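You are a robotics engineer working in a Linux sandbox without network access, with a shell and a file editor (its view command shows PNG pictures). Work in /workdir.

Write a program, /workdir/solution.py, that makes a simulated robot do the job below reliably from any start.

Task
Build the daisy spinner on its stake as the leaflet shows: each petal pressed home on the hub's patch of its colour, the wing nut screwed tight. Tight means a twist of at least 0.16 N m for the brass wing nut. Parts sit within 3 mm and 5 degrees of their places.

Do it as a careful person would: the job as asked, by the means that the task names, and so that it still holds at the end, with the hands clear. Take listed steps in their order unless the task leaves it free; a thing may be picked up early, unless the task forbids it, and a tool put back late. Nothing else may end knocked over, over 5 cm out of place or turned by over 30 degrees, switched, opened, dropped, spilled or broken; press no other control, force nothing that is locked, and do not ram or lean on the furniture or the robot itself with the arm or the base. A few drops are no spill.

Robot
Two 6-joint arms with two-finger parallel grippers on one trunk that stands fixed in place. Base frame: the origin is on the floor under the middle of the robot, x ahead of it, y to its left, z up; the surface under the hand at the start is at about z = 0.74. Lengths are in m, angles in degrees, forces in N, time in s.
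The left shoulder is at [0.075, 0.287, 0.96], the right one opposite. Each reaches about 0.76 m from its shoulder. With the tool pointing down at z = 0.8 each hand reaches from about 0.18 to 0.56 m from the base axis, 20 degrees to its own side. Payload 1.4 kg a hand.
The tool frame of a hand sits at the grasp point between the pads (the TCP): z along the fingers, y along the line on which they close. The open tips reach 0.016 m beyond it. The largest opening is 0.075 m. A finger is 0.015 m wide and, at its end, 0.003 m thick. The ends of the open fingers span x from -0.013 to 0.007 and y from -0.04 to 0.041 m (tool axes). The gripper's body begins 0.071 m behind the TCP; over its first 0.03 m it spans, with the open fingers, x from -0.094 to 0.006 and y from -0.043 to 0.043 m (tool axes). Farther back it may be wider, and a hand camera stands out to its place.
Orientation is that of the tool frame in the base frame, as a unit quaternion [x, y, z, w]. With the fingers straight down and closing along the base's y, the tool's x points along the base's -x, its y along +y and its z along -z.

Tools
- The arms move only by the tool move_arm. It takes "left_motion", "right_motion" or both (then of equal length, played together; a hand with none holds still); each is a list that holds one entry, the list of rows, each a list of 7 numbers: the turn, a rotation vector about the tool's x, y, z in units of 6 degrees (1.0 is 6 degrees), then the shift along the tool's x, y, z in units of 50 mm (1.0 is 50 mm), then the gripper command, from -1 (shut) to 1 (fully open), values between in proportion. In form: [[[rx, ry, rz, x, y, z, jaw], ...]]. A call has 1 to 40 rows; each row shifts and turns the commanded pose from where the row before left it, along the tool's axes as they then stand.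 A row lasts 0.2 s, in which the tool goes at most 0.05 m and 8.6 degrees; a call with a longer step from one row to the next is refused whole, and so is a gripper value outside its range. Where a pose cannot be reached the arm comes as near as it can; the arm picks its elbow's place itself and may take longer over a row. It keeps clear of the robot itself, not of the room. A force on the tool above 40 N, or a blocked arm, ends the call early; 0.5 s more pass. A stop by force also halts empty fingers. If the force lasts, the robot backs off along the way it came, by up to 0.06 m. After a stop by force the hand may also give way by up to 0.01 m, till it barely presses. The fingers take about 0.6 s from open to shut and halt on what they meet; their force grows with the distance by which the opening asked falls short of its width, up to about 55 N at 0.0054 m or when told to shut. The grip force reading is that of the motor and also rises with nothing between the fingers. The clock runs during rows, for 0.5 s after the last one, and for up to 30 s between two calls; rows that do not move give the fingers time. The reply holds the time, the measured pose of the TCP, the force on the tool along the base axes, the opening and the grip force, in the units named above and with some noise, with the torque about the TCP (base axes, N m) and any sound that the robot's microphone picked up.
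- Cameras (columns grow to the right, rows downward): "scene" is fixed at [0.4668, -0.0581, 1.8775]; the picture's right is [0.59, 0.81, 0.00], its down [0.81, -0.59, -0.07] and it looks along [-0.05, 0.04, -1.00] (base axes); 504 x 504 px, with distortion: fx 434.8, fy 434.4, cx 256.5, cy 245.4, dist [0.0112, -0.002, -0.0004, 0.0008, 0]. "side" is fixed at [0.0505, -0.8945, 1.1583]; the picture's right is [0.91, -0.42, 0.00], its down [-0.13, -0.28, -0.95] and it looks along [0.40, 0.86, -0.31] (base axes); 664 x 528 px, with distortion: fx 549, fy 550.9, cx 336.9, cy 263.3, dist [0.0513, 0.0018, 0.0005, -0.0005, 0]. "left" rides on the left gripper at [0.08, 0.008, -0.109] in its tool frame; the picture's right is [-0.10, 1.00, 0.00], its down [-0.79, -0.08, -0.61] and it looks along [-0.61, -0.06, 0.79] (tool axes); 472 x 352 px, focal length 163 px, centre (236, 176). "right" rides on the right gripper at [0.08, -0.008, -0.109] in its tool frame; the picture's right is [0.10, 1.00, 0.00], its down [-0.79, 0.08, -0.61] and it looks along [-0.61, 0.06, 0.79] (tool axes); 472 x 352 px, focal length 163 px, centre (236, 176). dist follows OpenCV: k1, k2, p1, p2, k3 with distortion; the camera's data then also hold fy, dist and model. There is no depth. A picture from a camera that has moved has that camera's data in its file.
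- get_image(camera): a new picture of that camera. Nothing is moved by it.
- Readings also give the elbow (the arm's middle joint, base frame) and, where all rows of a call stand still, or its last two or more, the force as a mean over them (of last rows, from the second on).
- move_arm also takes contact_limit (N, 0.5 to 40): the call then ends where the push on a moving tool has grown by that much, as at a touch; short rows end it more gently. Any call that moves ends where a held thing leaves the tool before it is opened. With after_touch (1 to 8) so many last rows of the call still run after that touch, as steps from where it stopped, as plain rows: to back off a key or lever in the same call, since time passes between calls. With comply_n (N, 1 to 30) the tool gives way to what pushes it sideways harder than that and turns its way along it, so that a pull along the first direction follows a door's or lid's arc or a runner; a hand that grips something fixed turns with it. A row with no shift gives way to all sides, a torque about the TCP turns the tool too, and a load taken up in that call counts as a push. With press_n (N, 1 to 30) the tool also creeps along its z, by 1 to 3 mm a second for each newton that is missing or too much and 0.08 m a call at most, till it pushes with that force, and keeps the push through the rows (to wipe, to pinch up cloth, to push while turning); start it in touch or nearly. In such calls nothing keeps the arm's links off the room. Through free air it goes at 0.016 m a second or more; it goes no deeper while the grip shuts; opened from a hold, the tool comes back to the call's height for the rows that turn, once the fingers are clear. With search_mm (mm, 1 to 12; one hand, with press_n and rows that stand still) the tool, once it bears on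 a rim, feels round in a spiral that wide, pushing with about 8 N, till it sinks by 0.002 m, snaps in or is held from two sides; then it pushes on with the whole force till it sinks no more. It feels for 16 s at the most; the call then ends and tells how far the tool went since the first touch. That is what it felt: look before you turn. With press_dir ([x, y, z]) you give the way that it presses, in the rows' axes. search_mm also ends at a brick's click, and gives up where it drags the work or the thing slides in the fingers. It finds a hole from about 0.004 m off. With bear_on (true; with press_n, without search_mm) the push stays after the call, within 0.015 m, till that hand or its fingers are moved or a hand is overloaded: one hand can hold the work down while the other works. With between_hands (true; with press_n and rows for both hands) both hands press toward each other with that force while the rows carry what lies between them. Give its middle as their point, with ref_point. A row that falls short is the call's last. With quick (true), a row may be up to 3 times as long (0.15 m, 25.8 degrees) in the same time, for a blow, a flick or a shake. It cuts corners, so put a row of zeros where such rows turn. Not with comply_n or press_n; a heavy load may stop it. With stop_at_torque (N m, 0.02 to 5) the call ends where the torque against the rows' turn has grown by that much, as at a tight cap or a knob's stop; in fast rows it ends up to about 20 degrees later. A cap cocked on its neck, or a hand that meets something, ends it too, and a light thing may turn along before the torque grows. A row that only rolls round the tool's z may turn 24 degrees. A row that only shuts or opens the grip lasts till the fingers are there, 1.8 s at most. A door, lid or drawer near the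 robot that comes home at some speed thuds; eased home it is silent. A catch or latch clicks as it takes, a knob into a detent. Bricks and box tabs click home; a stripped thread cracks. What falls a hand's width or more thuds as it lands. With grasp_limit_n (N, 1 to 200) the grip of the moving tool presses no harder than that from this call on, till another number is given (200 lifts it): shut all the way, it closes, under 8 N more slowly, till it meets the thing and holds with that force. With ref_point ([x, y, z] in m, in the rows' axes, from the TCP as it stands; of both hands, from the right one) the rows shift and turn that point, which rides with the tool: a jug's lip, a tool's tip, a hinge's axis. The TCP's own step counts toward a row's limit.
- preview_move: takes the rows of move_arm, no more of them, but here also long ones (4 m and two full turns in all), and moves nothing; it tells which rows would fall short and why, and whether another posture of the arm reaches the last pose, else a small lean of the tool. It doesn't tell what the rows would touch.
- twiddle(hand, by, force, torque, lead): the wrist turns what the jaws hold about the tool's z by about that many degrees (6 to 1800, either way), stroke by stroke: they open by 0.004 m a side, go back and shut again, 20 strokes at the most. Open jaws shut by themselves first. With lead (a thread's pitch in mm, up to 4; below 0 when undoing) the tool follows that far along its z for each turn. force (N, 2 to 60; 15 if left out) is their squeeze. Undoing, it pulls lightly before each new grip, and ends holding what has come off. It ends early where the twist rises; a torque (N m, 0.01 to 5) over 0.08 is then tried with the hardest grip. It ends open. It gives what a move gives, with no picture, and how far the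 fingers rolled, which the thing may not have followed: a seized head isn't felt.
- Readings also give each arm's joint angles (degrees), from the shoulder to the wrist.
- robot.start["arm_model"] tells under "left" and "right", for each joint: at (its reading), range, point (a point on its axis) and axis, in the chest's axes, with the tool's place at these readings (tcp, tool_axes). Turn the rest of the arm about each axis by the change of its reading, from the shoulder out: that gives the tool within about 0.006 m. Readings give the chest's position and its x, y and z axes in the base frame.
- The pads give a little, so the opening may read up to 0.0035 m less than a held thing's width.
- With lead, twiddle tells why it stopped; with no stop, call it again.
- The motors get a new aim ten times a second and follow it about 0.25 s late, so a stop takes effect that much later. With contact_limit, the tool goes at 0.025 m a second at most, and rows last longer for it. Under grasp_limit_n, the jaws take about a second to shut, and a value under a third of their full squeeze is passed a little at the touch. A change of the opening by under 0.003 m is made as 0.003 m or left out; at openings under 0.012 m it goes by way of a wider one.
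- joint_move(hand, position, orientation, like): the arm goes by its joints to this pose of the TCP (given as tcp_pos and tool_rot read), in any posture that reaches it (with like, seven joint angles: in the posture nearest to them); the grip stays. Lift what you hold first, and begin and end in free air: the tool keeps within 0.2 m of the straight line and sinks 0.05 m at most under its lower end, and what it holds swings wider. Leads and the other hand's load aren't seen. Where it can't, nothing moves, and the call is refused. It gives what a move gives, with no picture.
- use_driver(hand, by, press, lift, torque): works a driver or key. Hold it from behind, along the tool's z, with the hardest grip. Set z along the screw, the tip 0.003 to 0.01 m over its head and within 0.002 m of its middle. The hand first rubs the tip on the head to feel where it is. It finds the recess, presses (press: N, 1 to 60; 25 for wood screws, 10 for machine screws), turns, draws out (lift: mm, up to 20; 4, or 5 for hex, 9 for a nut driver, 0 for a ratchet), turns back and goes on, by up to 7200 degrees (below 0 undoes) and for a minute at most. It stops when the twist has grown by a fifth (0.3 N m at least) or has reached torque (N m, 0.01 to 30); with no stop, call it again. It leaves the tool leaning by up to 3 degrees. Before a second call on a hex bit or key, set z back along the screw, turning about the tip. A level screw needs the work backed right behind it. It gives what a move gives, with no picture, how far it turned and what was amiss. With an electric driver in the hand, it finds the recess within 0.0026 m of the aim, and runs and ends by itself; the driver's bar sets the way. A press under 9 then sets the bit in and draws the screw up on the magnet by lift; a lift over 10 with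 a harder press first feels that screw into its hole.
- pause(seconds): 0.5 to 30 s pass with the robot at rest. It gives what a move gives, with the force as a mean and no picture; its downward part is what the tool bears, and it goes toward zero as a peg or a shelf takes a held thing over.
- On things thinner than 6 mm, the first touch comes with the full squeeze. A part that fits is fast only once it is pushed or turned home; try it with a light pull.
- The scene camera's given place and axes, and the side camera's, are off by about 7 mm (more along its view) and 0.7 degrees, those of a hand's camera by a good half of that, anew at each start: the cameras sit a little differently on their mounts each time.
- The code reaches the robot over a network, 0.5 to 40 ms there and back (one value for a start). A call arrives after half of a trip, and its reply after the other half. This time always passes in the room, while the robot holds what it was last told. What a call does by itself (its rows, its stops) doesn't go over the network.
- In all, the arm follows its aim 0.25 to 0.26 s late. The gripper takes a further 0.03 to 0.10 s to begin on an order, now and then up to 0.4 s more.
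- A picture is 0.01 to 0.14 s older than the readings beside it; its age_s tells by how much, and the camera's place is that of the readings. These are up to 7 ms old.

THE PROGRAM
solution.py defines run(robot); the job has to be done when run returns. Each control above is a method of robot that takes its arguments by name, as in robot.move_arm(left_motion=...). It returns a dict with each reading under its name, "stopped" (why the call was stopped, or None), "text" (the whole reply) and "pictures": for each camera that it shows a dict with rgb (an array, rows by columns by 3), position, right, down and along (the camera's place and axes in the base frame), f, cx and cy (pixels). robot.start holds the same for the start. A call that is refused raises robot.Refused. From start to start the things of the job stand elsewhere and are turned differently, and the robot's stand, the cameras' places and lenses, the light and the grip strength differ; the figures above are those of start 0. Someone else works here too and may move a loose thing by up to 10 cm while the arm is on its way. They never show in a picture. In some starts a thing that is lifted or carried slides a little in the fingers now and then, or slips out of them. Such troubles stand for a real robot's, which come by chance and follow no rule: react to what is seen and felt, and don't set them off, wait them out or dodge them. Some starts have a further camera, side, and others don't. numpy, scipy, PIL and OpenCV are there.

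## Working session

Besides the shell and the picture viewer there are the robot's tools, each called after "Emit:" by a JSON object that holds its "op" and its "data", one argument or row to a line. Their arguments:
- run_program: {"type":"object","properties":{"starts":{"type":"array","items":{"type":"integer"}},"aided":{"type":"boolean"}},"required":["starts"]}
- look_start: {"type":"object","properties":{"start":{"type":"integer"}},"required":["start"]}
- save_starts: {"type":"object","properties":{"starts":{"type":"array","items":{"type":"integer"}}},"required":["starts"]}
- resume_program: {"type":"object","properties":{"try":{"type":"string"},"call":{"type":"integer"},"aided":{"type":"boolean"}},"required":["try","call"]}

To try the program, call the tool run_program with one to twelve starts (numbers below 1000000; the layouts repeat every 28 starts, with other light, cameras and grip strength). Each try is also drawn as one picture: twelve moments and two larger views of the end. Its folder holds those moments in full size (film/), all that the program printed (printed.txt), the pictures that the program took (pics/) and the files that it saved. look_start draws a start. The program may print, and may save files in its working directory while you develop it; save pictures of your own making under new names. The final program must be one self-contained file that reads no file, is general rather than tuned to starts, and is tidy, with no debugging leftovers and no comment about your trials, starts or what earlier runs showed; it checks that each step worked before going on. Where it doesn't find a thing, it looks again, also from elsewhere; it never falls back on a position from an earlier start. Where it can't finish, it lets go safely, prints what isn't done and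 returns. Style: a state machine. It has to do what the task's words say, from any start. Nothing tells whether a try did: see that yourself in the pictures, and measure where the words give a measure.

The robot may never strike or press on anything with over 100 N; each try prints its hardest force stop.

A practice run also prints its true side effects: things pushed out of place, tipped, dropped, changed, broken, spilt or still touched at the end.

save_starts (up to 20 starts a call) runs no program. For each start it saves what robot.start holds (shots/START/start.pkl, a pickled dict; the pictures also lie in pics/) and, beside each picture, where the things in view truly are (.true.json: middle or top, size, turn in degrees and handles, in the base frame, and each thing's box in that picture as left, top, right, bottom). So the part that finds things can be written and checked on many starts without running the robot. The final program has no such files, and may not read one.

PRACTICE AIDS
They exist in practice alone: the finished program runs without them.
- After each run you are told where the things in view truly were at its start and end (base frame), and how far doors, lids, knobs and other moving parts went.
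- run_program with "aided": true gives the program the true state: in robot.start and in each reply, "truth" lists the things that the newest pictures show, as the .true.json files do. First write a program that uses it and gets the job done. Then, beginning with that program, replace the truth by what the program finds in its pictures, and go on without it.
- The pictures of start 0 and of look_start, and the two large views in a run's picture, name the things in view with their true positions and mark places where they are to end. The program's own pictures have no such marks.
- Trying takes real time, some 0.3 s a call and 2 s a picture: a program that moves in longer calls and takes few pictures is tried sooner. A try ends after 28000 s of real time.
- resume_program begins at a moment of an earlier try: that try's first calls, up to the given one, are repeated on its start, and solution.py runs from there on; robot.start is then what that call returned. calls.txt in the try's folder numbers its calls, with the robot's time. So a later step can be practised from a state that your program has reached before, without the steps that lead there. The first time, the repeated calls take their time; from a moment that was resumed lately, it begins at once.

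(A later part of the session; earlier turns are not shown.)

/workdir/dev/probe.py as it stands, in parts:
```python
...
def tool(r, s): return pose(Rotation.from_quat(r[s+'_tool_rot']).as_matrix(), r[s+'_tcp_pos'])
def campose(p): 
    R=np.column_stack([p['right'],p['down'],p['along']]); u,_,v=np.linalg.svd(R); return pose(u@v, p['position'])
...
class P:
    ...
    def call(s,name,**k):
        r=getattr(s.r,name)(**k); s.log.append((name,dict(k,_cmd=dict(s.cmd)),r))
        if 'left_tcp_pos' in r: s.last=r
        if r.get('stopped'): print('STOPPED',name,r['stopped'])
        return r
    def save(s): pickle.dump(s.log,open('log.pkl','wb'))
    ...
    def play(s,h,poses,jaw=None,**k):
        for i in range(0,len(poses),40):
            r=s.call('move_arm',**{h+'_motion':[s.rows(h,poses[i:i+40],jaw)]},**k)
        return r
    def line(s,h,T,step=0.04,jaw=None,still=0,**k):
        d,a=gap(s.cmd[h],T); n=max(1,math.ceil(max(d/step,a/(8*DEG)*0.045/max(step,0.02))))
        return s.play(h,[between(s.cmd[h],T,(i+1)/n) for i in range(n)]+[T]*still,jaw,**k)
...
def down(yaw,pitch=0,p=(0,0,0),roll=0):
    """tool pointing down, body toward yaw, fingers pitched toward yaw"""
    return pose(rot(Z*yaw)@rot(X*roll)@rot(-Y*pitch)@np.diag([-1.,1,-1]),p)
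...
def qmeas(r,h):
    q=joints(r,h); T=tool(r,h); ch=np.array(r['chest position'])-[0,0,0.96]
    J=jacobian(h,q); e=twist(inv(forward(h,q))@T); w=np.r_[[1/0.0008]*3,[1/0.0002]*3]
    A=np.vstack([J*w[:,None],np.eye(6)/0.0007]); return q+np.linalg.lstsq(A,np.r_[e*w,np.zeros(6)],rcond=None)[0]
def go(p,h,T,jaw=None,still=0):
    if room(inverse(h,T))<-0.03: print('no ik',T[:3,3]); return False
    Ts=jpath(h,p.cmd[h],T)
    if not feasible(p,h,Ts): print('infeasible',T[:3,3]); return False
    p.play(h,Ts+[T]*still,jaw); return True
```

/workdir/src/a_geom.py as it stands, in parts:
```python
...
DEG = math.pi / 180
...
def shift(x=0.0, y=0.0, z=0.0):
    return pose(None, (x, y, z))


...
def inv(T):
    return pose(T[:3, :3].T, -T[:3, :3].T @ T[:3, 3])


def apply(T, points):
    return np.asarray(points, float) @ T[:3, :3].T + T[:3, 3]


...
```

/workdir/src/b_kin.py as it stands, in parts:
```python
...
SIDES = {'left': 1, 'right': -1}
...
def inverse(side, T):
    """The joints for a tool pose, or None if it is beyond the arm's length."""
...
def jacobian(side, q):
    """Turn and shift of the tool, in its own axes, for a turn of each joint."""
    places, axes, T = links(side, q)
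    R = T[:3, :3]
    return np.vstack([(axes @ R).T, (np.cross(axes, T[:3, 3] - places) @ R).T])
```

View /workdir/start0/pics/000_scene.png

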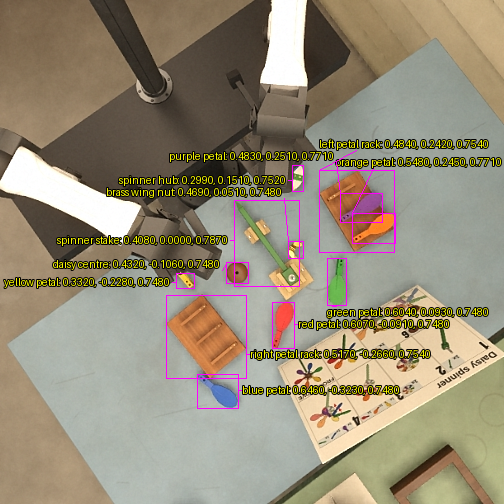

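```bash
cd /workdir; cat dev/mont.py dev/crops.py dev/calpetal.py dev/c1.py dev/c2.py; ls runs/005_start1/pics | head -80 | tr '\n' ' '; cat shots/1/pics/000_scene.true.json | head -c 2500
```

```text
import sys,glob
from PIL import Image, ImageDraw
d=sys.argv[1]; sc=float(sys.argv[2]); cols=int(sys.argv[3]); 
fs=sorted(f for f in glob.glob(d+'/pics/*.png') if 'scene' not in f and 'side' not in f)
if len(sys.argv)>4: fs=eval('fs['+sys.argv[4]+']') if ':' in sys.argv[4] else [f for f in fs if int(f.split('/')[-1].split('_')[0]) in eval('['+sys.argv[4]+']')]
box=eval(sys.argv[5]) if len(sys.argv)>5 else (0,0,472,260)
w,h=int((box[2]-box[0])*sc),int((box[3]-box[1])*sc)
W=Image.new('RGB',(w*cols,h*((len(fs)+cols-1)//cols)))
for i,f in enumerate(fs):
    im=Image.open(f).crop(box).resize((w,h),Image.BICUBIC); ImageDraw.Draw(im).text((2,2),f.split('/')[-1][:-4],fill=(255,255,0)); W.paste(im,((i%cols)*w,(i//cols)*h))
W.save('view/a.png'); print(W.size,len(fs))
import sys,glob
from PIL import Image, ImageDraw
# usage: crops.py dir tile cols  num,cx,cy,half ...
d=sys.argv[1]; t=int(sys.argv[2]); cols=int(sys.argv[3]); it=[eval(a) for a in sys.argv[4:]]
W=Image.new('RGB',(t*cols,t*((len(it)+cols-1)//cols)))
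for i,(n,cx,cy,h) in enumerate(it):
    f=glob.glob(f'{d}/pics/{n:03d}_*.png')[0]
    im=Image.open(f).crop((cx-h,cy-h,cx+h,cy+h)).resize((t,t),Image.BICUBIC); ImageDraw.Draw(im).text((2,2),f'{n} {cx-h},{cy-h} x{t/2/h:.1f}',fill=(255,255,0)); W.paste(im,((i%cols)*t,(i//cols)*t))
W.save('view/a.png')
exec(open('/workdir/dev/fit0.py').read())
PP=pics('runs/005_start1')
par=dict(x0=-11.5,x1=12,x2=38,w=7,H=12,w2=7,H2=12,B2=0,rh=3,sep=5.5,tw=28,zc=6,th=1.2,b0=37,v0=7,b1=52,v1=17,b2=70,v2=23,b3=84,v3=23,b4=102,v4=14,b5=110,pit=0)
def build(p,counts):
    m=M(counts); m.box(p['x0'],p['x1'],-p['w'],p['w'],0,p['H']); m.box(p['x1'],p['x2'],-p['w2'],p['w2'],p['B2'],p['H2'])
    for s in (-1,1): m.mark(ring(p['rh'],p['H'],12,(s*p['sep'],0)),Z)
    o=[(p[f'b{i}'],p[f'v{i}']) for i in range(5)]; o=np.array(o+[(p['b5'],0)]+[(a,-b) for a,b in o[::-1]])
    R=rot(Y*p['pit']*DEG)@rot(X*p['tw']*DEG); c=np.array([38,0,0])
    A,B=[(np.column_stack([o,np.full(len(o),s*p['th'])])-c)@R.T+c+[0,0,p['zc']] for s in (-1,1)]; m.loft(A,B)
    return m.done()
OFF=dict(red=0,orange=60,yellow=120,green=180,blue=240,purple=300)
def colmask(p,uv):
    lab=cv2.cvtColor(p['rgb'],cv2.COLOR_RGB2LAB).astype(float); ab=lab[...,1:]-128; c=np.median(ab[uv[1]-2:uv[1]+3,uv[0]-2:uv[0]+3].reshape(-1,2),0)
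    bg=np.median(ab[:150].reshape(-1,2),0); d=ab-bg; c=c-bg
    mk=(d@c/(c@c)>0.5)&(unit(d)@unit(c)>0.93); l,_=ndimage.label(mk); return ndimage.binary_fill_holes(l==l[uv[1],uv[0]])
def sil(m,T):
    im=np.zeros((352,472),np.uint8); uv=proj(apply(T,m.P)); 
    for part in (m.P[:,0]<0.0381,m.P[:,0]>0.0381): cv2.fillConvexPoly(im,cv2.convexHull((uv[part]*16).astype(np.int32)),1,8,4)
    return im>0
V=[(31,'green',(200,80)),(36,'green',(234,70)),(41,'green',(205,120)),(11,'purple',(95,135)),(17,'purple',(355,150)),(126,'blue',(222,95)),(130,'blue',(240,105)),(121,'yellow',(127,85)),(101,'blue',(130,150)),(4,'blue',(68,205)),(94,'blue',(265,180))]
for sg in (1,-1):
  par['tw']=28*sg; m=build(par,None); views=[]; tot=0
  for n,col,uv in V:
    p=PP[n]; mk=colmask(p,uv); t=p['truth'][col+' petal']; best=None
    for roll in (13*sg*-1,):
        W=pose(rot(Z*(t['yaw']+OFF[col])*DEG)@rot(X*roll*DEG),t['centre'])@shift(-0.049,0,-0.006); T=inv(p['C'])@W
        for it in range(4):
            a=np.argwhere(sil(m,T)).mean(0); b=np.argwhere(mk).mean(0); T=shift((b[1]-a[1])/F*T[2,3],(b[0]-a[0])/F*T[2,3])@T
        from scipy.optimize import minimize
        def cost(x): s=sil(m,T@shift(0.05)@untwist(x*[.03,.03,.03,.003,.003,.003])@shift(-0.05)); return (s^mk).sum()/mk.sum()+0.001*x@x
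        r=minimize(cost,np.zeros(6),method='Nelder-Mead',options=dict(initial_simplex=np.vstack([np.zeros(6),np.eye(6)*1.5]),maxfev=300)); T=T@shift(0.05)@untwist(r.x*[.03,.03,.03,.003,.003,.003])@shift(-0.05); tot+=r.fun
    views.append([T,p['img'],gripmask(p)])
  print(sg,tot)
  if sg==1 or tot<bt: bt=tot; bv=views; bs=sg
views=bv; par['tw']=28*bs
m=bundle(build,par,views,[k for k in par if k not in ('sep','th','w2','H2','B2','x1','pit','b0')],Ls=(4,3,3,2,2,1.5))
m=bundle(build,par,views,[k for k in par if k not in ('sep','x1','b0')],Ls=(2,1.5,1.5,1.2))
pickle.dump((par,[v[0] for v in views]),open('dev/petal.pkl','wb'))
tile([draw(m,v[0],PP[n[0]]['rgb'],440) for n,v in zip(V,views)],4)
for (n,col,_),v in zip(V,views):
    W=PP[n]['C']@v[0]; print(n,col,Rotation.from_matrix(W[:3,:3]).as_euler('ZYX',degrees=True).round(1),W[:3,3])
exec(open('/workdir/dev/shapes.py').read())
PP=allpics(); m=bhub(HUBP,None); H=pose(rot(Z*-129*DEG),(0.305,0.17,0.74)); TH={}
for h in SIDES:
  x=np.zeros(15)
  for rnd in range(2):
    obs=[]
    for n,p in PP.items():
        if p['cam']!=h: continue
        T=inv(truecam(p,x))@H; uv=proj(T[None,:3,3])[0]
        if T[2,3]<0.05 or not(20<uv[0]<450 and 15<uv[1]<190) or (140<uv[0]<330 and uv[1]>165): continue
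        T,e,k=fitpose(m,search(m,T,p,16 if rnd==0 else 4),p['img'],Ls=(3,2,2,1.5,1.5),occ=gripmask(p))
        if e<0.22: obs.append((p,T,H,0.15/np.linalg.norm(T[:3,3])))
    x,r=calarm(obs); print(h,[o[0]['num'] for o in obs],np.degrees(x[:6]).round(1),x[6:9],np.degrees(x[9:12]).round(1),x[12:],np.median(abs(r),0).round(2))
  TH[h]=x
pickle.dump(TH,open('dev/th1.pkl','wb')); x=TH['left']
def c147(u,v): return (PP[1147],x,(165+u/4-.5,5+v/4-.5))
def c131(u,v): return (PP[1131],x,(152+(u-560)/4-.5,10+(v-560)/4-.5))
def c178(u,v): return (PP[1178],x,(140+(u-560)/3.733-.5,-5+v/3.733-.5))
def c170(u,v): return (PP[1170],x,(163+(u-1120)/4.308-.5,-10+v/4.308-.5))
def c231(u,v): return (PP[1231],x,(190+u/4-.5,-10+(v-560)/4-.5))
O=np.array([0.473,0.05,0.74]); pr=lambda n,P:print(n,((P-O)*1000).round(1))
pr('tip',tri([c147(282,452),c131(863,1085),c178(875,510),c170(1396,378)]))
pr('head front left',tri([c147(330,232),c131(922,868),c170(1380,72),c178(906,270)]))
pr('head rear right',tri([c147(218,397),c131(735,832),c170(1298,298)]))
pr('rail front left outer',tri([c147(372,132),c131(988,852),c178(958,277)]))
pr('rail rear left inner',tri([c147(160,280),c131(810,700)]))
pr('washer',tri([c147(288,326),c131(848,888),c178(841,267),c170(1407,228)]))
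for n,c in (('plate fl',c131(1060,815)),('plate fr',c131(822,968)),('plate rr',c131(607,803)),('plate fr',c147(459,398)),('plate rr',c147(220,468)),('rear plate',c231(86,657)),('rear plate',c231(126,887)),('rear plate',c231(14,899))): pr(n,back(c[0],x,c[2],0.746))
for n,c in (('rear rail',c231(98,738)),('rear rail',c231(104,778)),('rear rail',c231(120,843)),('shaft',c231(480,738)),('shaft',c231(470,795))): pr(n,back(c[0],x,c[2],0.762))
for u,v in ((1456,878),(1537,828),(1557,908)): pr('point',back(PP[1231],x,(50+(u-1120)/4.667-.5,-5+(v-560)/4.667-.5),0.757))
exec(open('/workdir/dev/shapes.py').read())
PP=allpics(); TH=pickle.load(open('dev/th1.pkl','rb')); x=TH['left']
par=dict(hx0=-25,hx1=15,hw=15,hz=24,wr=8,wz=29,ar=3.5,az=79,tr=2.5,tz=89,sw=7,sz0=8,sz1=22,sx=-225,px=-250,pz=15,
  cx0=-39,cx1=39,cw=44,cz=6,rx0=-27,rx1=27,ri=16,ro=27,rz=20,ex=16,qx0=-170,qx1=-130,qw=30,qi=8,qo=18,qz=20,scx=0,scy=35,scr=3.5)
def build(p,counts):
    m=M(counts); m.box(p['hx0'],p['hx1'],-p['hw'],p['hw'],6,p['hz']); m.cyl(p['wr'],p['wr'],p['hz'],p['wz']); m.cyl(p['ar'],p['ar'],p['wz'],p['az']); m.cyl(p['tr'],p['tr'],p['az'],p['tz'])
    m.box(p['sx'],p['hx0'],-p['sw'],p['sw'],p['sz0'],p['sz1'])
    sq=lambda x,w,a,b: np.array([[x,-w,a],[x,w,a],[x,w,b],[x,-w,b]],float); m.loft(sq(p['sx'],p['sw'],p['sz0'],p['sz1']),sq(p['px'],0.5,p['pz']-.5,p['pz']+.5))
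    m.box(p['cx0'],p['cx1'],-p['cw'],p['cw'],0,p['cz']); m.box(p['ex'],p['rx1'],-p['ri'],p['ri'],p['cz'],p['rz']); m.box(p['qx0'],p['qx1'],-p['qw'],p['qw'],0,p['cz'])
    for s in (-1,1):
        m.box(p['rx0'],p['rx1'],s*p['ri'],s*p['ro'],p['cz'],p['rz']); m.box(p['qx0'],p['qx1'],s*p['qi'],s*p['qo'],p['cz'],p['qz']); m.mark(ring(p['scr'],p['cz']+0.5,12,(p['scx'],s*p['scy'])),Z)
    return m.done()
S=shift(0.476,0.05,0.74); m=build(par,None); N=[1124,1131,1139,1147,1155,1163,1170,1178,1231,4,17]
views=[]
for n in N:
    p=PP[n]; occ=gripmask(p); T,e,k=fitpose(m,inv(truecam(p,x))@S,p['img'],Ls=(3,2,2),occ=occ); views.append([T,p['img'],occ])
m=bundle(build,par,views,[k for k in par if k not in ('px','hz')],Ls=(3,3,2,2,1.5,1.5))
for n,v in zip(N,views): d=inv(S)@truecam(PP[n],x)@v[0]; print(n,np.degrees(twist(d)[:3]).round(1),(d[:3,3]*1000).round(1))
def drw(v,n):
    mm=build(par,None); k=mm.visible(v[0]); uv=proj(apply(v[0],mm.P[k])); c=proj(apply(v[0],[[0,0,0.04]]))[0]; h=60; sc=560/2/h
    A=np.array([[sc,0,-(c[0]-h)*sc],[0,sc,-(c[1]-h)*sc]]); im=cv2.warpAffine(PP[n]['rgb'],A,(560,560),flags=cv2.INTER_CUBIC)
    for p in uv@A[:,:2].T+A[:,2]:
        if abs(p).max()<5000: cv2.circle(im,(int(p[0]*16),int(p[1]*16)),16,(0,0,255),-1,cv2.LINE_AA,4)
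    return im
tile([drw(views[i],N[i]) for i in (1,3,7,8,6)]+[draw(m,views[9][0],PP[4]['rgb'],560)],3)
pickle.dump(par,open('dev/stake.pkl','wb'))
000_left.json 000_left.png 000_right.json 000_right.png 000_scene.json 000_scene.png 000_side.json 000_side.png 004_left.json 004_left.png 007_left.json 007_left.png 011_left.json 011_left.png 017_left.json 017_left.png 022_left.json 022_left.png 026_left.json 026_left.png 031_left.json 031_left.png 036_left.json 036_left.png 041_left.json 041_left.png 046_left.json 046_left.png 050_left.json 050_left.png 055_left.json 055_left.png 060_left.json 060_left.png 065_left.json 065_left.png 069_left.json 069_left.png 074_left.json 074_left.png 077_left.json 077_left.png 081_left.json 081_left.png 085_left.json 085_left.png 088_left.json 088_left.png 094_right.json 094_right.png 097_right.json 097_right.png 101_right.json 101_right.png 106_right.json 106_right.png 112_right.json 112_right.png 117_right.json 117_right.png 121_right.json 121_right.png 126_right.json 126_right.png 130_right.json 130_right.png 135_right.json 135_right.png 140_right.json 140_right.png 142_right.json 142_right.png 144_right.json 144_right.png 148_scene.json 148_scene.png 149_side.json 149_side.png {"time_s": 0.0, "things": [{"name": "spinner hub", "centre": [0.305, 0.17, 0.752], "size": [0.088, 0.088, 0.024], "yaw": -129.0, "tilt": 0, "foot_top_z": [0.74, 0.764], "box": [294, 254, 339, 295]}, {"name": "daisy centre", "centre": [0.557, -0.079, 0.748], "size": [0.056, 0.056, 0.016], "yaw": 40.0, "tilt": 0, "foot_top_z": [0.74, 0.756], "box": [148, 351, 179, 381]}, {"name": "red petal", "centre": [0.498, -0.153, 0.749], "size": [0.122, 0.043, 0.025], "yaw": -162.0, "tilt": 7, "foot_top_z": [0.733, 0.766], "box": [121, 302, 145, 361]}, {"name": "orange petal",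 "centre": [0.428, 0.317, 0.771], "size": [0.075, 0.11, 0.025], "yaw": 30.0, "tilt": 0, "foot_top_z": [0.758, 0.783], "box": [354, 323, 421, 349]}, {"name": "yellow petal", "centre": [0.267, -0.277, 0.748], "size": [0.075, 0.11, 0.025], "yaw": -82.0, "tilt": 13, "foot_top_z": [0.723, 0.773], "box": [95, 204, 125, 249]}, {"name": "green petal", "centre": [0.224, 0.346, 0.748], "size": [0.122, 0.043, 0.025], "yaw": 52.0, "tilt": 13, "foot_top_z": [0.73, 0.766], "box": [383, 236, 433, 277]}, {"name": "blue petal", "centre": [0.381, -0.054, 0.748], "size": [0.075, 0.11, 0.025], "yaw": 83.0, "tilt": 13, "foot_top_z": [0.722, 0.774], "box": [173, 268, 225, 308]}, {"name": "purple petal", "centre": [0.427, 0.143, 0.748], "size": [0.075, 0.11, 0.025], "yaw": -10.0, "tilt": 22, "foot_top_z": [0.715, 0.782], "box": [262, 314, 326, 336]}, {"name": "brass wing nut", "centre": [0.28, -0.118, 0.748], "size": [0.046, 0.017, 0.025], "yaw": -73.0, "tilt": 90, "foot_top_z": [0.74, 0.757], "box": [169, 236, 191, 250]}, {"name": "spinner stake", "centre": [0.358, 0.05, 0.787], "size": [0.03, 0.265, 0.083], "yaw": -90.0, "tilt": 0, "foot_top_z": [0.746, 0.829], "box": [232, 232, 266, 344]}, {"name": "right petal rack", "centre": [0.427, -0.229, 0.754], "size": [0.12, 0.18, 0.029], "yaw": -99.0, "tilt": 0, "foot_top_z": [0.74, 0.769], "box": [57, 250, 154, 342]}, {"name": "left petal rack", "centre": [0.365, 0.309, 0.754], "size": [0.12, 0.18, 0.029], "yaw": 90.0, "tilt": 0, "foot_top_z": [0.74, 0.769], "box": [348, 268, 418, 359]}, {"name": "daisy spinner leaflet", "centre": [0.724, 0.12, 0.873], "size": [0.42, 0.193, 0.265], "yaw": -93.0, "tilt": 0, "foot_top_z": [0.74, 1.005], "box": [92, 395, 403, 506]}]}
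```

```bash
cd /workdir; python3 dev/mont.py runs/007_start1 2.0 2 187,191,195,197,124,147 "(60,0,420,352)"; ls runs/007_start1/pics | grep png | tr '\n' ' '
```

```text
(1440, 2112) 5
000_left.png 000_right.png 000_scene.png 000_side.png 124_left.png 131_left.png 139_left.png 147_left.png 155_left.png 163_left.png 170_left.png 178_left.png 187_left.png 189_left.png 191_left.png 193_left.png 195_left.png 198_left.png 200_left.png 208_right.png 211_right.png 213_right.png 215_right.png 217_right.png 219_right.png 222_right.png 230_right.png 231_left.png 234_right.png 235_left.png 238_right.png 239_left.png 240_side.png 
```

View /workdir/view/a.png

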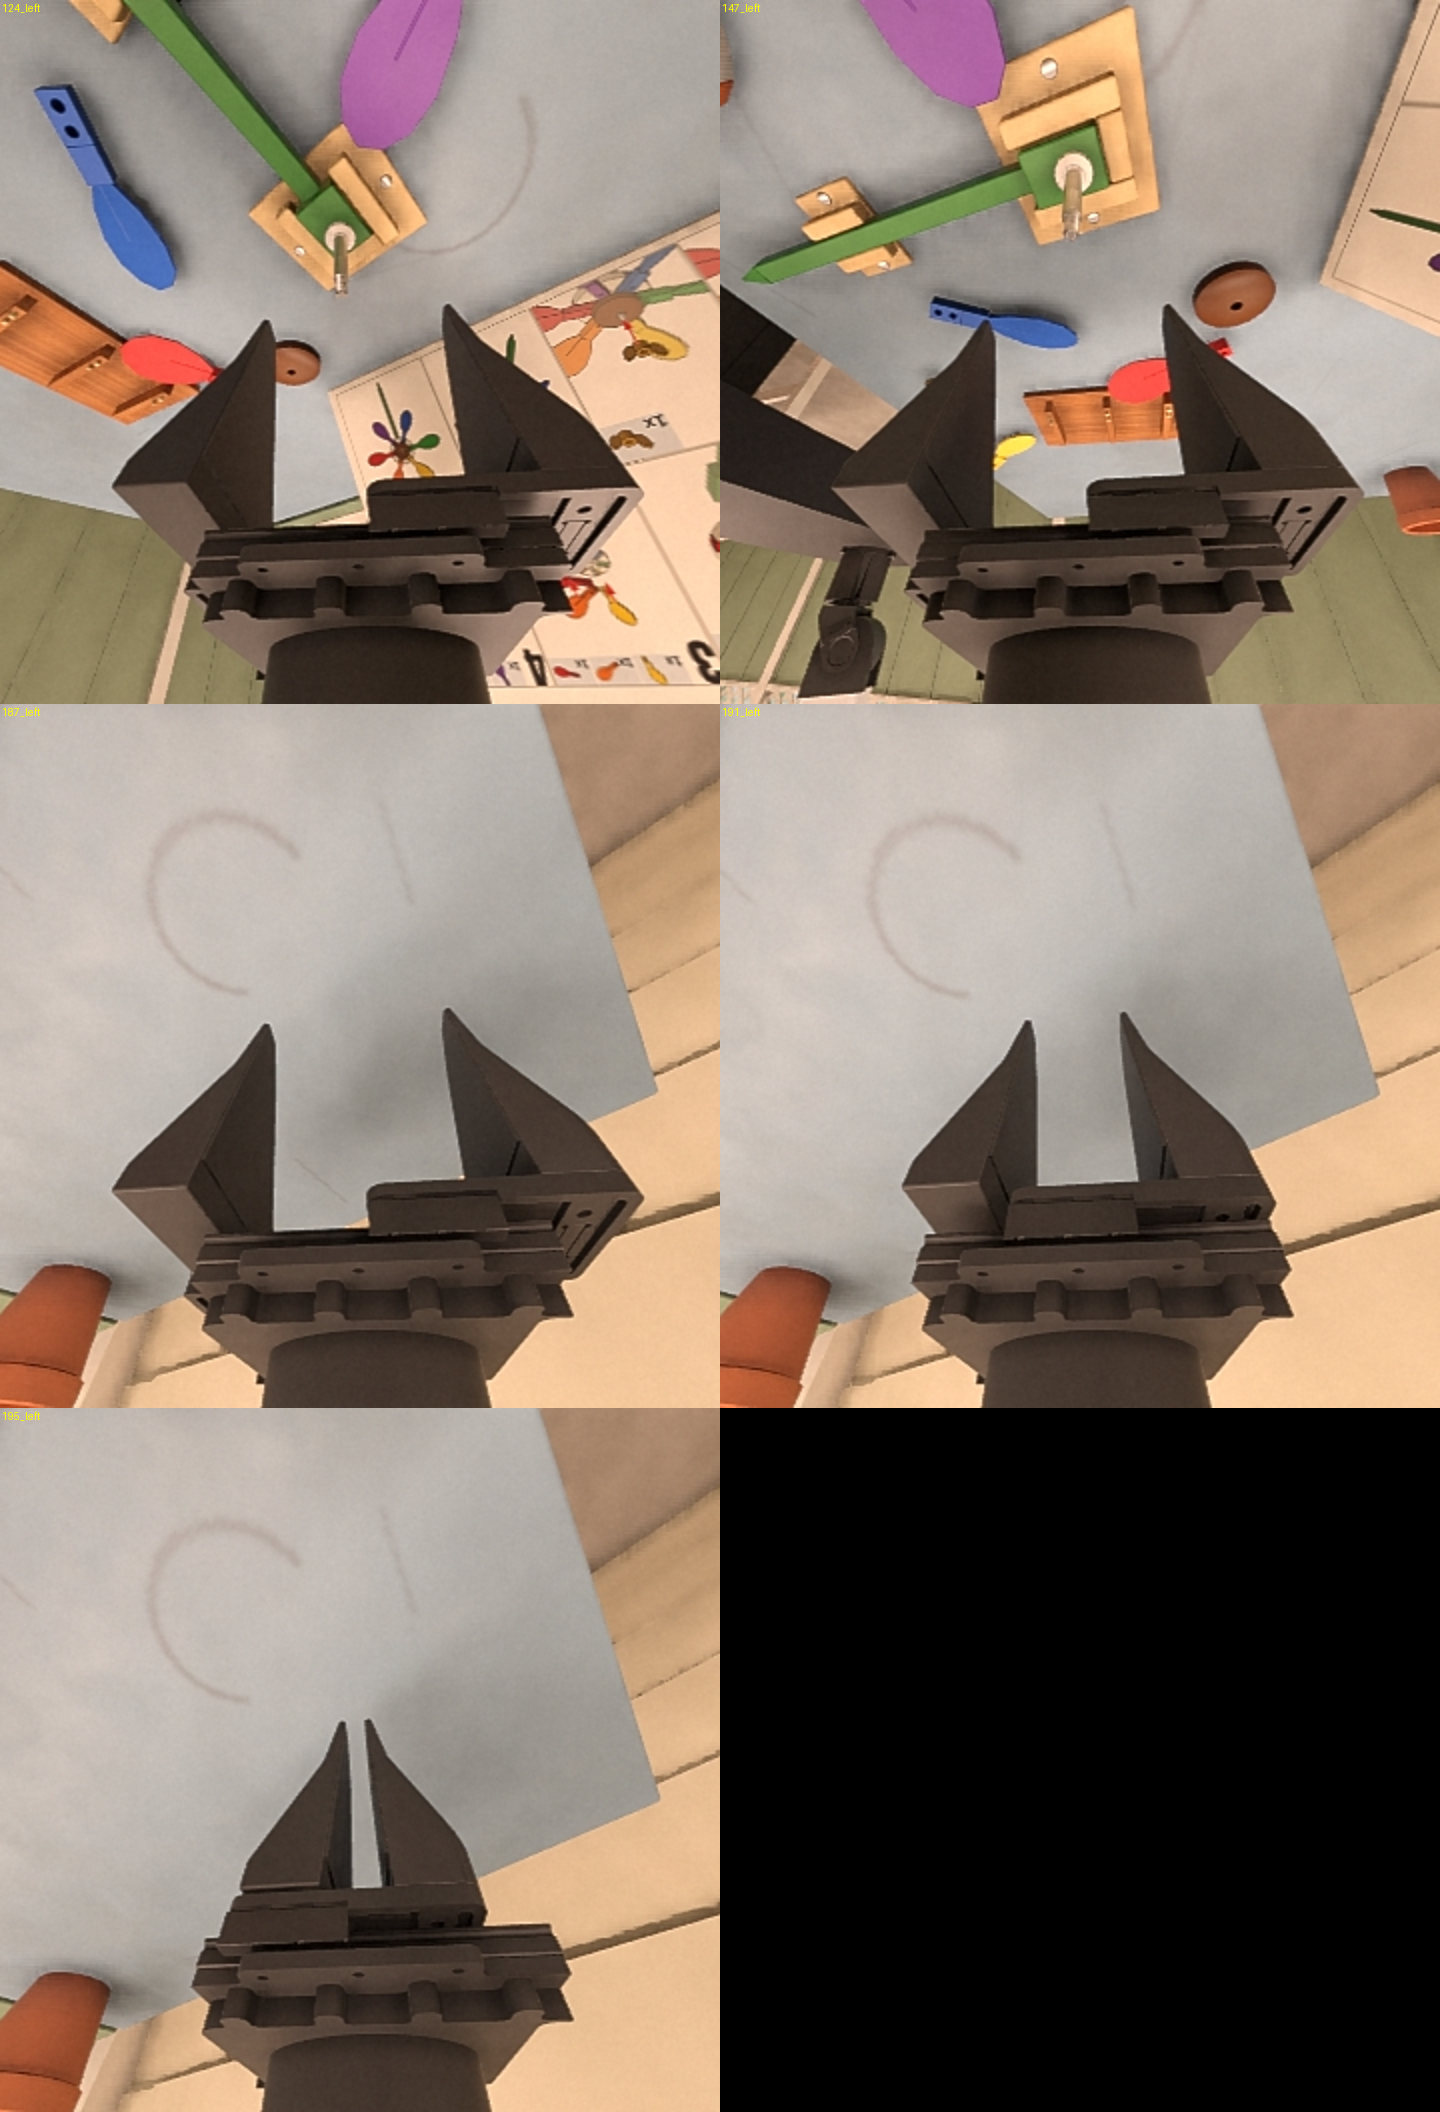

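```bash
cd /workdir; python3 dev/mont.py runs/007_start1 1.6 2 230,231,234,235,238,239 "(0,0,472,300)"; python3 - <<'E'
import pickle
s=pickle.load(open('shots/0/start.pkl','rb'))
import pprint; pprint.pprint(s['arm_model']['left'],width=200,compact=True)
E
```

```text
(1510, 1440) 6
{'at': [40.77, 10.94, 0.0, 81.52, 87.32, 89.58, 40.52],
 'axis': [[0.0, 0.0, -1.0], [0.6531, 0.7573, 0.0], [0.0, 0.0, 0.0], [0.6531, 0.7573, 0.0], [0.6531, 0.7573, 0.0], [0.7573, -0.6531, 0.0039], [0.0018, 0.0081, 1.0]],
 'point': [[0.06, 0.3, -0.0409], [0.0751, 0.2869, 0.0], [0.0751, 0.2869, 0.0], [0.1131, 0.2542, 0.2592], [0.3004, 0.0927, 0.3087], [0.3305, 0.0667, 0.2348], [0.3005, 0.0922, 0.1994]],
 'range': [[-148.0, 173.0], [-88.0, 118.0], [0.0, 0.0], [2.0, 175.0], [-88.0, 88.0], [2.0, 178.0], [-118.0, 118.0]],
 'slides': [False, False, False, False, False, False, False],
 'tcp': [0.2563, 0.0914, 0.0684],
 'tool_axes': [[-1.0, 0.0045, 0.0017], [0.0045, 1.0, -0.0081], [-0.0018, -0.0081, -1.0]]}
```

View /workdir/view/a.png

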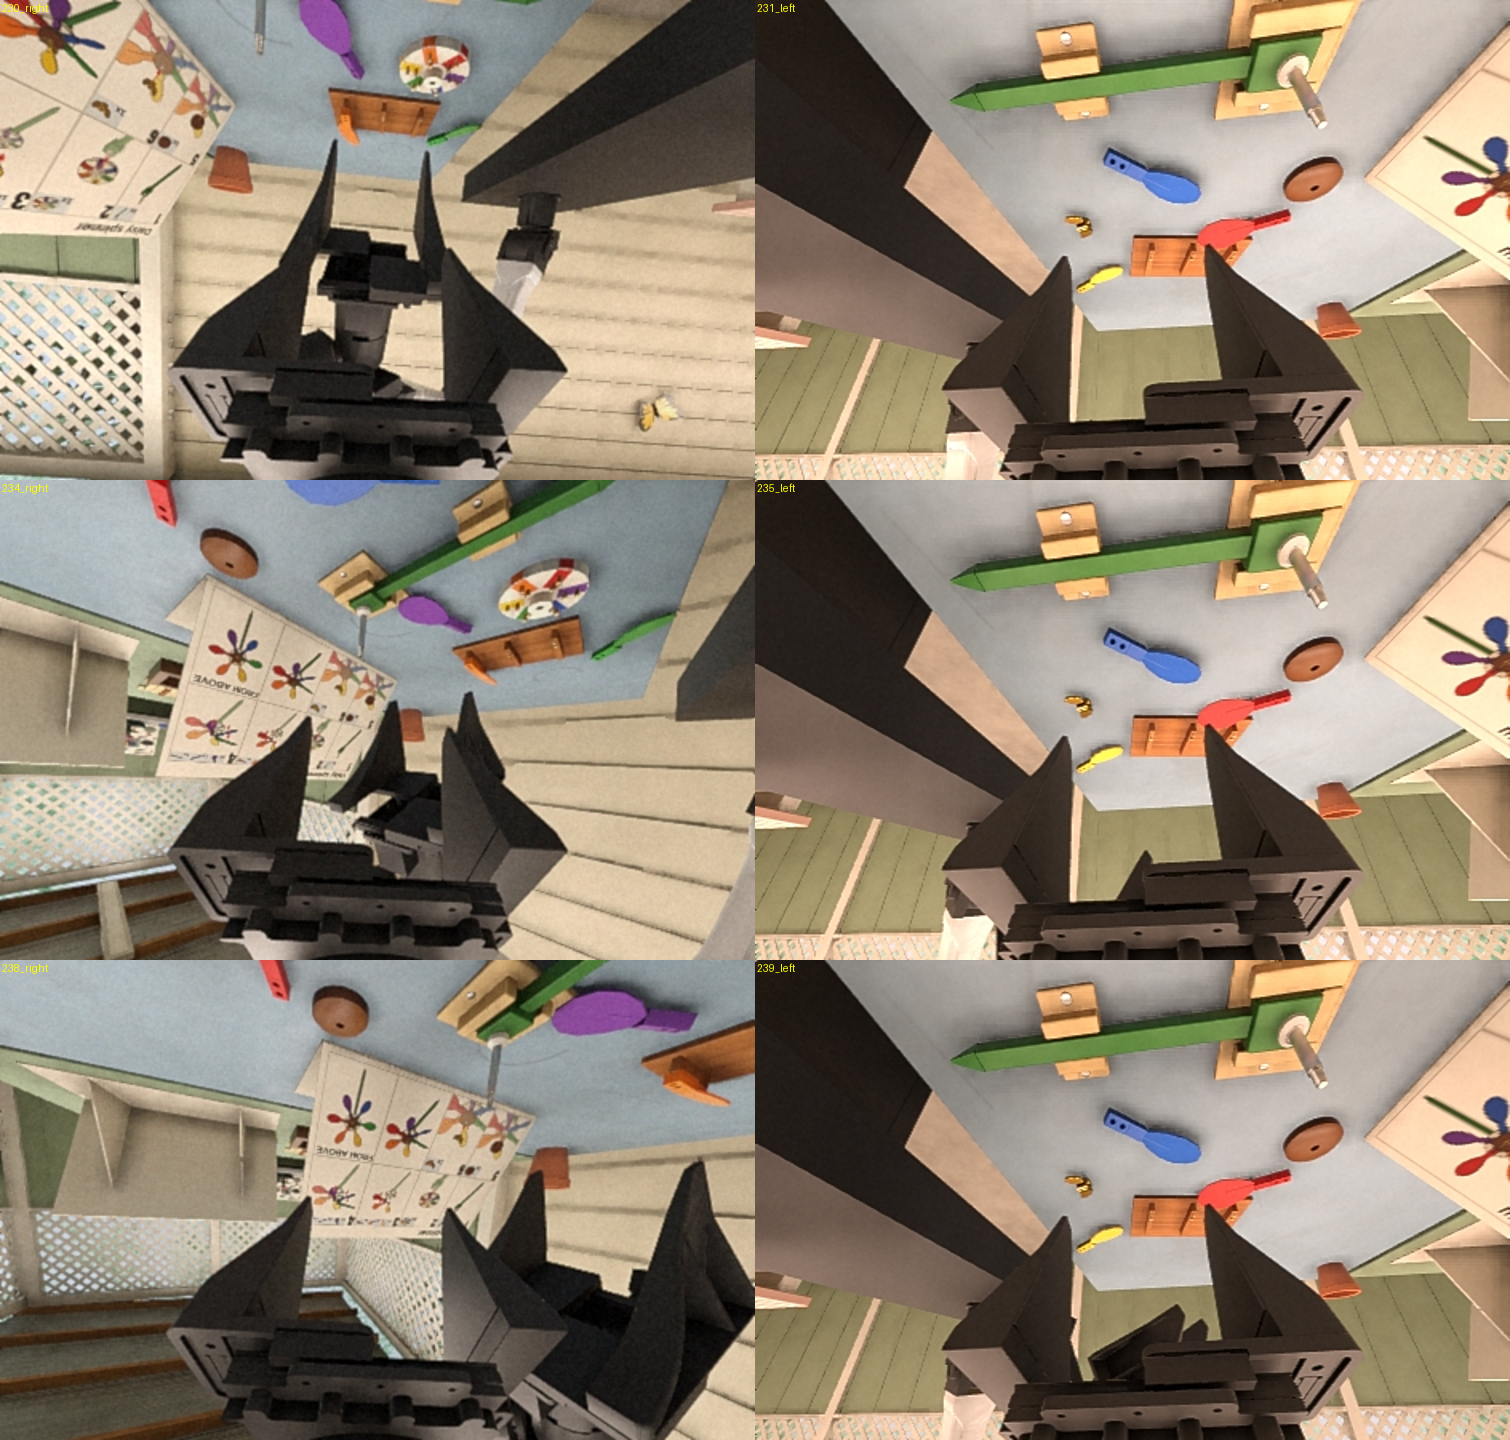

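```bash
cd /workdir; ls shots/*/pics/000_side.png | wc -l; python3 - <<'E'
from PIL import Image
import glob,pickle,numpy as np
exec(open('dev/probe.py').read())
import cv2
ims=[]
for n in range(40):
    s=pickle.load(open(f'shots/{n}/start.pkl','rb'))
    if 'side' not in s['pictures']: continue
    p=s['pictures']['side']; C=campose(p)
    best=None
    for h in SIDES:
        T=tool(s,h); P=apply(inv(C)@T,[[0.02,0,-0.09]])[0]
        if best is None or P[2]<best[0]: best=(P[2],h,P)
    P=best[2]; u=p['f']*P[:2]/P[2]+[p['cx'],p['cy']]; sc=p['f']/P[2]; half=0.13*sc; k=400/2/half
    A=np.array([[k,0,-(u[0]-half)*k],[0,k,-(u[1]-half)*k]]); im=cv2.warpAffine(p['rgb'],A,(400,400),flags=cv2.INTER_CUBIC); im=(255*(im/255)**0.7).astype(np.uint8)
    Q=apply(inv(C)@tool(s,best[1]),[[0,0,0],[0.08,0.008*SIDES[best[1]],-0.109]]); uv=(p['f']*Q[:,:2]/Q[:,2:]+[p['cx'],p['cy']])@A[:,:2].T+A[:,2]
    for q in uv: cv2.circle(im,tuple(int(v) for v in q),3,(255,0,0),-1)
    ims.append(im)
    if len(ims)==8: break
Image.fromarray(np.vstack([np.hstack(ims[:4]),np.hstack(ims[4:])])).save('view/a.png')
E
```

```text
40
```

View /workdir/view/a.png

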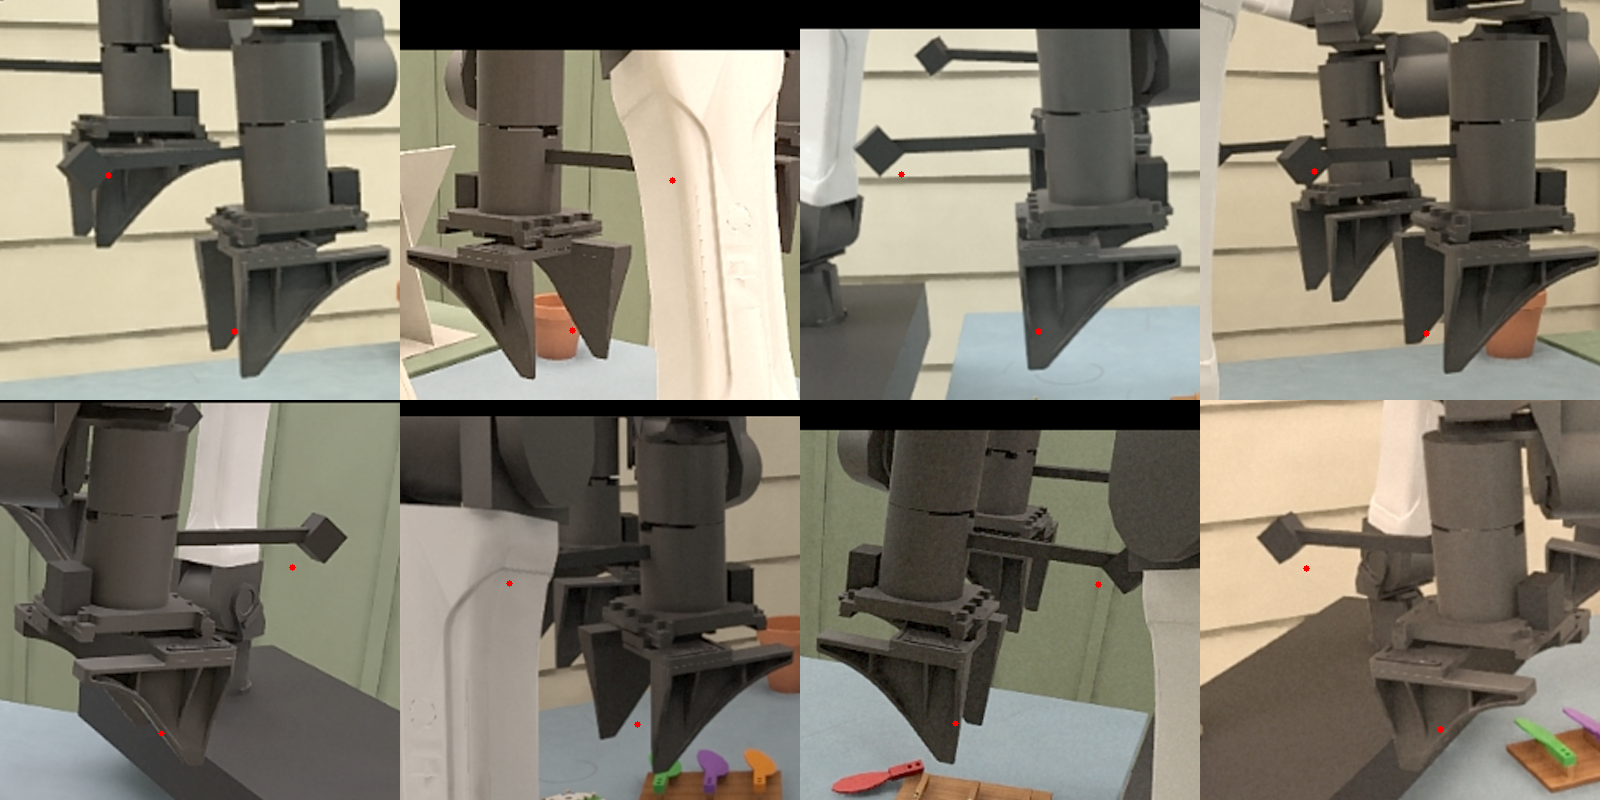

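```bash
cd /workdir
cat > dev/stiff.py <<'E'
exec(open('/workdir/dev/probe.py').read())
for run in ('runs/007_start1','runs/006_start3'):
  L=pickle.load(open(run+'/log.pkl','rb'))
  for h in SIDES:
    D=[];Tq=[]
    for n,k,r in L[1:]:
        if n!='move_arm' or h+'_motion' not in k or 'out of reach' in r['text']: continue
        qc=inverse(h,k['_cmd'][h]); 
        if qc is None: continue
        q=qmeas(r,h); T=tool(r,h); J=jacobian(h,q)
        w=np.r_[T[:3,:3].T@r[h+'_moment'],T[:3,:3].T@r[h+'_wrist_force']]
        if abs(qc-q).max()<0.05: D.append(qc-q); Tq.append(J.T@w)
    D=np.array(D);Tq=np.array(Tq)
    if len(D)<10: continue
    print(run,h,len(D))
    for j in range(6):
        A=np.column_stack([D[:,j],np.ones(len(D))]); x=np.linalg.lstsq(A,Tq[:,j],rcond=None)[0]; print(j,x.round(2),'res',np.std(A@x-Tq[:,j]).round(3),'dq',np.degrees(np.percentile(D[:,j],[5,25,50,75,95])).round(2))
E
python3 dev/stiff.py
```

```text
runs/007_start1 left 134
0 [-3.16 -0.02] res 0.233 dq [-0.33 -0.2   0.02  0.13  0.21]
1 [-0.05  0.04] res 0.299 dq [-1.14 -0.79 -0.2   0.45  0.81]
2 [-36.1    0.06] res 0.337 dq [-0.62 -0.35  0.2   0.44  0.85]
3 [ 4.14 -0.01] res 0.336 dq [-0.6  -0.33 -0.1   0.23  0.57]
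4 [-2.06 -0.01] res 0.088 dq [-0.54 -0.25 -0.01  0.29  0.49]
5 [-1.95  0.  ] res 0.043 dq [-0.44 -0.21  0.11  0.36  0.52]
runs/007_start1 right 14
0 [-12.35  -0.07] res 0.173 dq [-0.31 -0.13 -0.11 -0.05  0.29]
1 [-4.39 -0.07] res 0.245 dq [-0.66 -0.3   0.33  0.46  0.63]
2 [-27.98   0.06] res 0.177 dq [-0.73  0.22  0.45  0.54  0.62]
3 [8.26 0.04] res 0.13 dq [-0.88 -0.42 -0.21 -0.05  0.21]
4 [ 1.18 -0.02] res 0.079 dq [-0.45  0.03  0.08  0.1   0.24]
5 [-2.69  0.  ] res 0.028 dq [-0.16  0.07  0.13  0.18  0.39]
runs/006_start3 left 51
0 [ 2.49 -0.05] res 0.26 dq [-0.32 -0.14  0.15  0.32  0.46]
1 [5.29 0.11] res 0.287 dq [-1.04 -0.88 -0.65  0.74  0.99]
2 [-30.28  -0.02] res 0.284 dq [-1.16 -0.75 -0.31  0.41  0.82]
3 [3.83 0.04] res 0.327 dq [-0.68 -0.31  0.18  0.6   0.96]
4 [-0.87 -0.01] res 0.097 dq [-0.71 -0.37  0.06  0.44  0.6 ]
5 [-1.23 -0.01] res 0.05 dq [-0.64 -0.45 -0.17  0.48  0.73]
runs/006_start3 right 51
0 [-17.09  -0.01] res 0.273 dq [-0.39 -0.26  0.06  0.2   0.28]
1 [7.09 0.05] res 0.322 dq [-1.33 -0.93 -0.06  0.55  0.92]
2 [-20.58   0.1 ] res 0.43 dq [-0.9  -0.61 -0.06  0.49  1.78]
3 [4.06 0.1 ] res 0.401 dq [-0.72 -0.34  0.02  0.46  0.76]
4 [-1.41 -0.  ] res 0.096 dq [-0.6  -0.42  0.31  0.52  0.75]
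5 [-2.8  -0.01] res 0.069 dq [-0.51 -0.26  0.27  0.53  0.74]
```

```bash
cd /workdir; cat > solution.py <<'E'
exec(open('/workdir/dev/probe.py').read())
def run(robot):
    p=P(robot); h='left'
    def show(tag,r):
        q=qmeas(r,h); qc=inverse(h,p.cmd[h]); T=tool(r,h)
        print(tag,'t%.1f'%r['time_s'],(T[:3,3]*1000).round(1),'dq',np.degrees(qc-q).round(2),'F',r['left_wrist_force'],r.get('left_mean force'),r['left_moment'])
    for yaw,pitch,pos in ((60,0,(0.3,0.55)),(35,30,(0.5,0.58))):
        T0=down(yaw*DEG,pitch*DEG,pos+(0.8,))
        go(p,h,shift(z=0.1)@T0,jaw=-1); go(p,h,T0)
        for z in (0.78,0.77,0.76,0.755,0.75,0.745,0.74,0.73,0.72,0.71,0.70,0.68):
            r=p.line(h,shift(z=z-0.8)@T0,step=0.005,still=2); show('z%.3f'%z,r)
            if r['stopped']: print(r['text']); break
        p.cmd[h]=p.cmd[h] if not r['stopped'] else tool(r,h)
        r=p.line(h,T0); show('up',r)
        r=p.line(h,shift(z=-0.025)@T0); show('near',r)
        d=[float(v) for v in T0[:3,:3].T@-Z]
        for n in (5,15,30):
            r=p.call('move_arm',left_motion=[[[0,0,0,0,0,0,-1]]*15],press_n=n,press_dir=d); show('press%d'%n,r); print(r['text'][:200].replace('\n',' | '))
            r=p.call('pause',seconds=1); show('pause',r)
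        r=p.play(h,[p.cmd[h]]*2); show('still',r)
        r=p.line(h,shift(z=0.03)@p.cmd[h]); show('up',r)
        c=tool(r,h); r=p.line(h,shift(z=-0.06)@p.cmd[h],step=0.004,contact_limit=4); show('touch',r); print(r['text'][:300].replace('\n',' | '))
        r=p.play(h,[p.cmd[h]]*2); show('still',r)
        p.cmd[h]=tool(r,h); r=p.line(h,shift(z=0.03)@p.cmd[h]); show('up',r)
    p.save()
E
```

```text
(no output)
```

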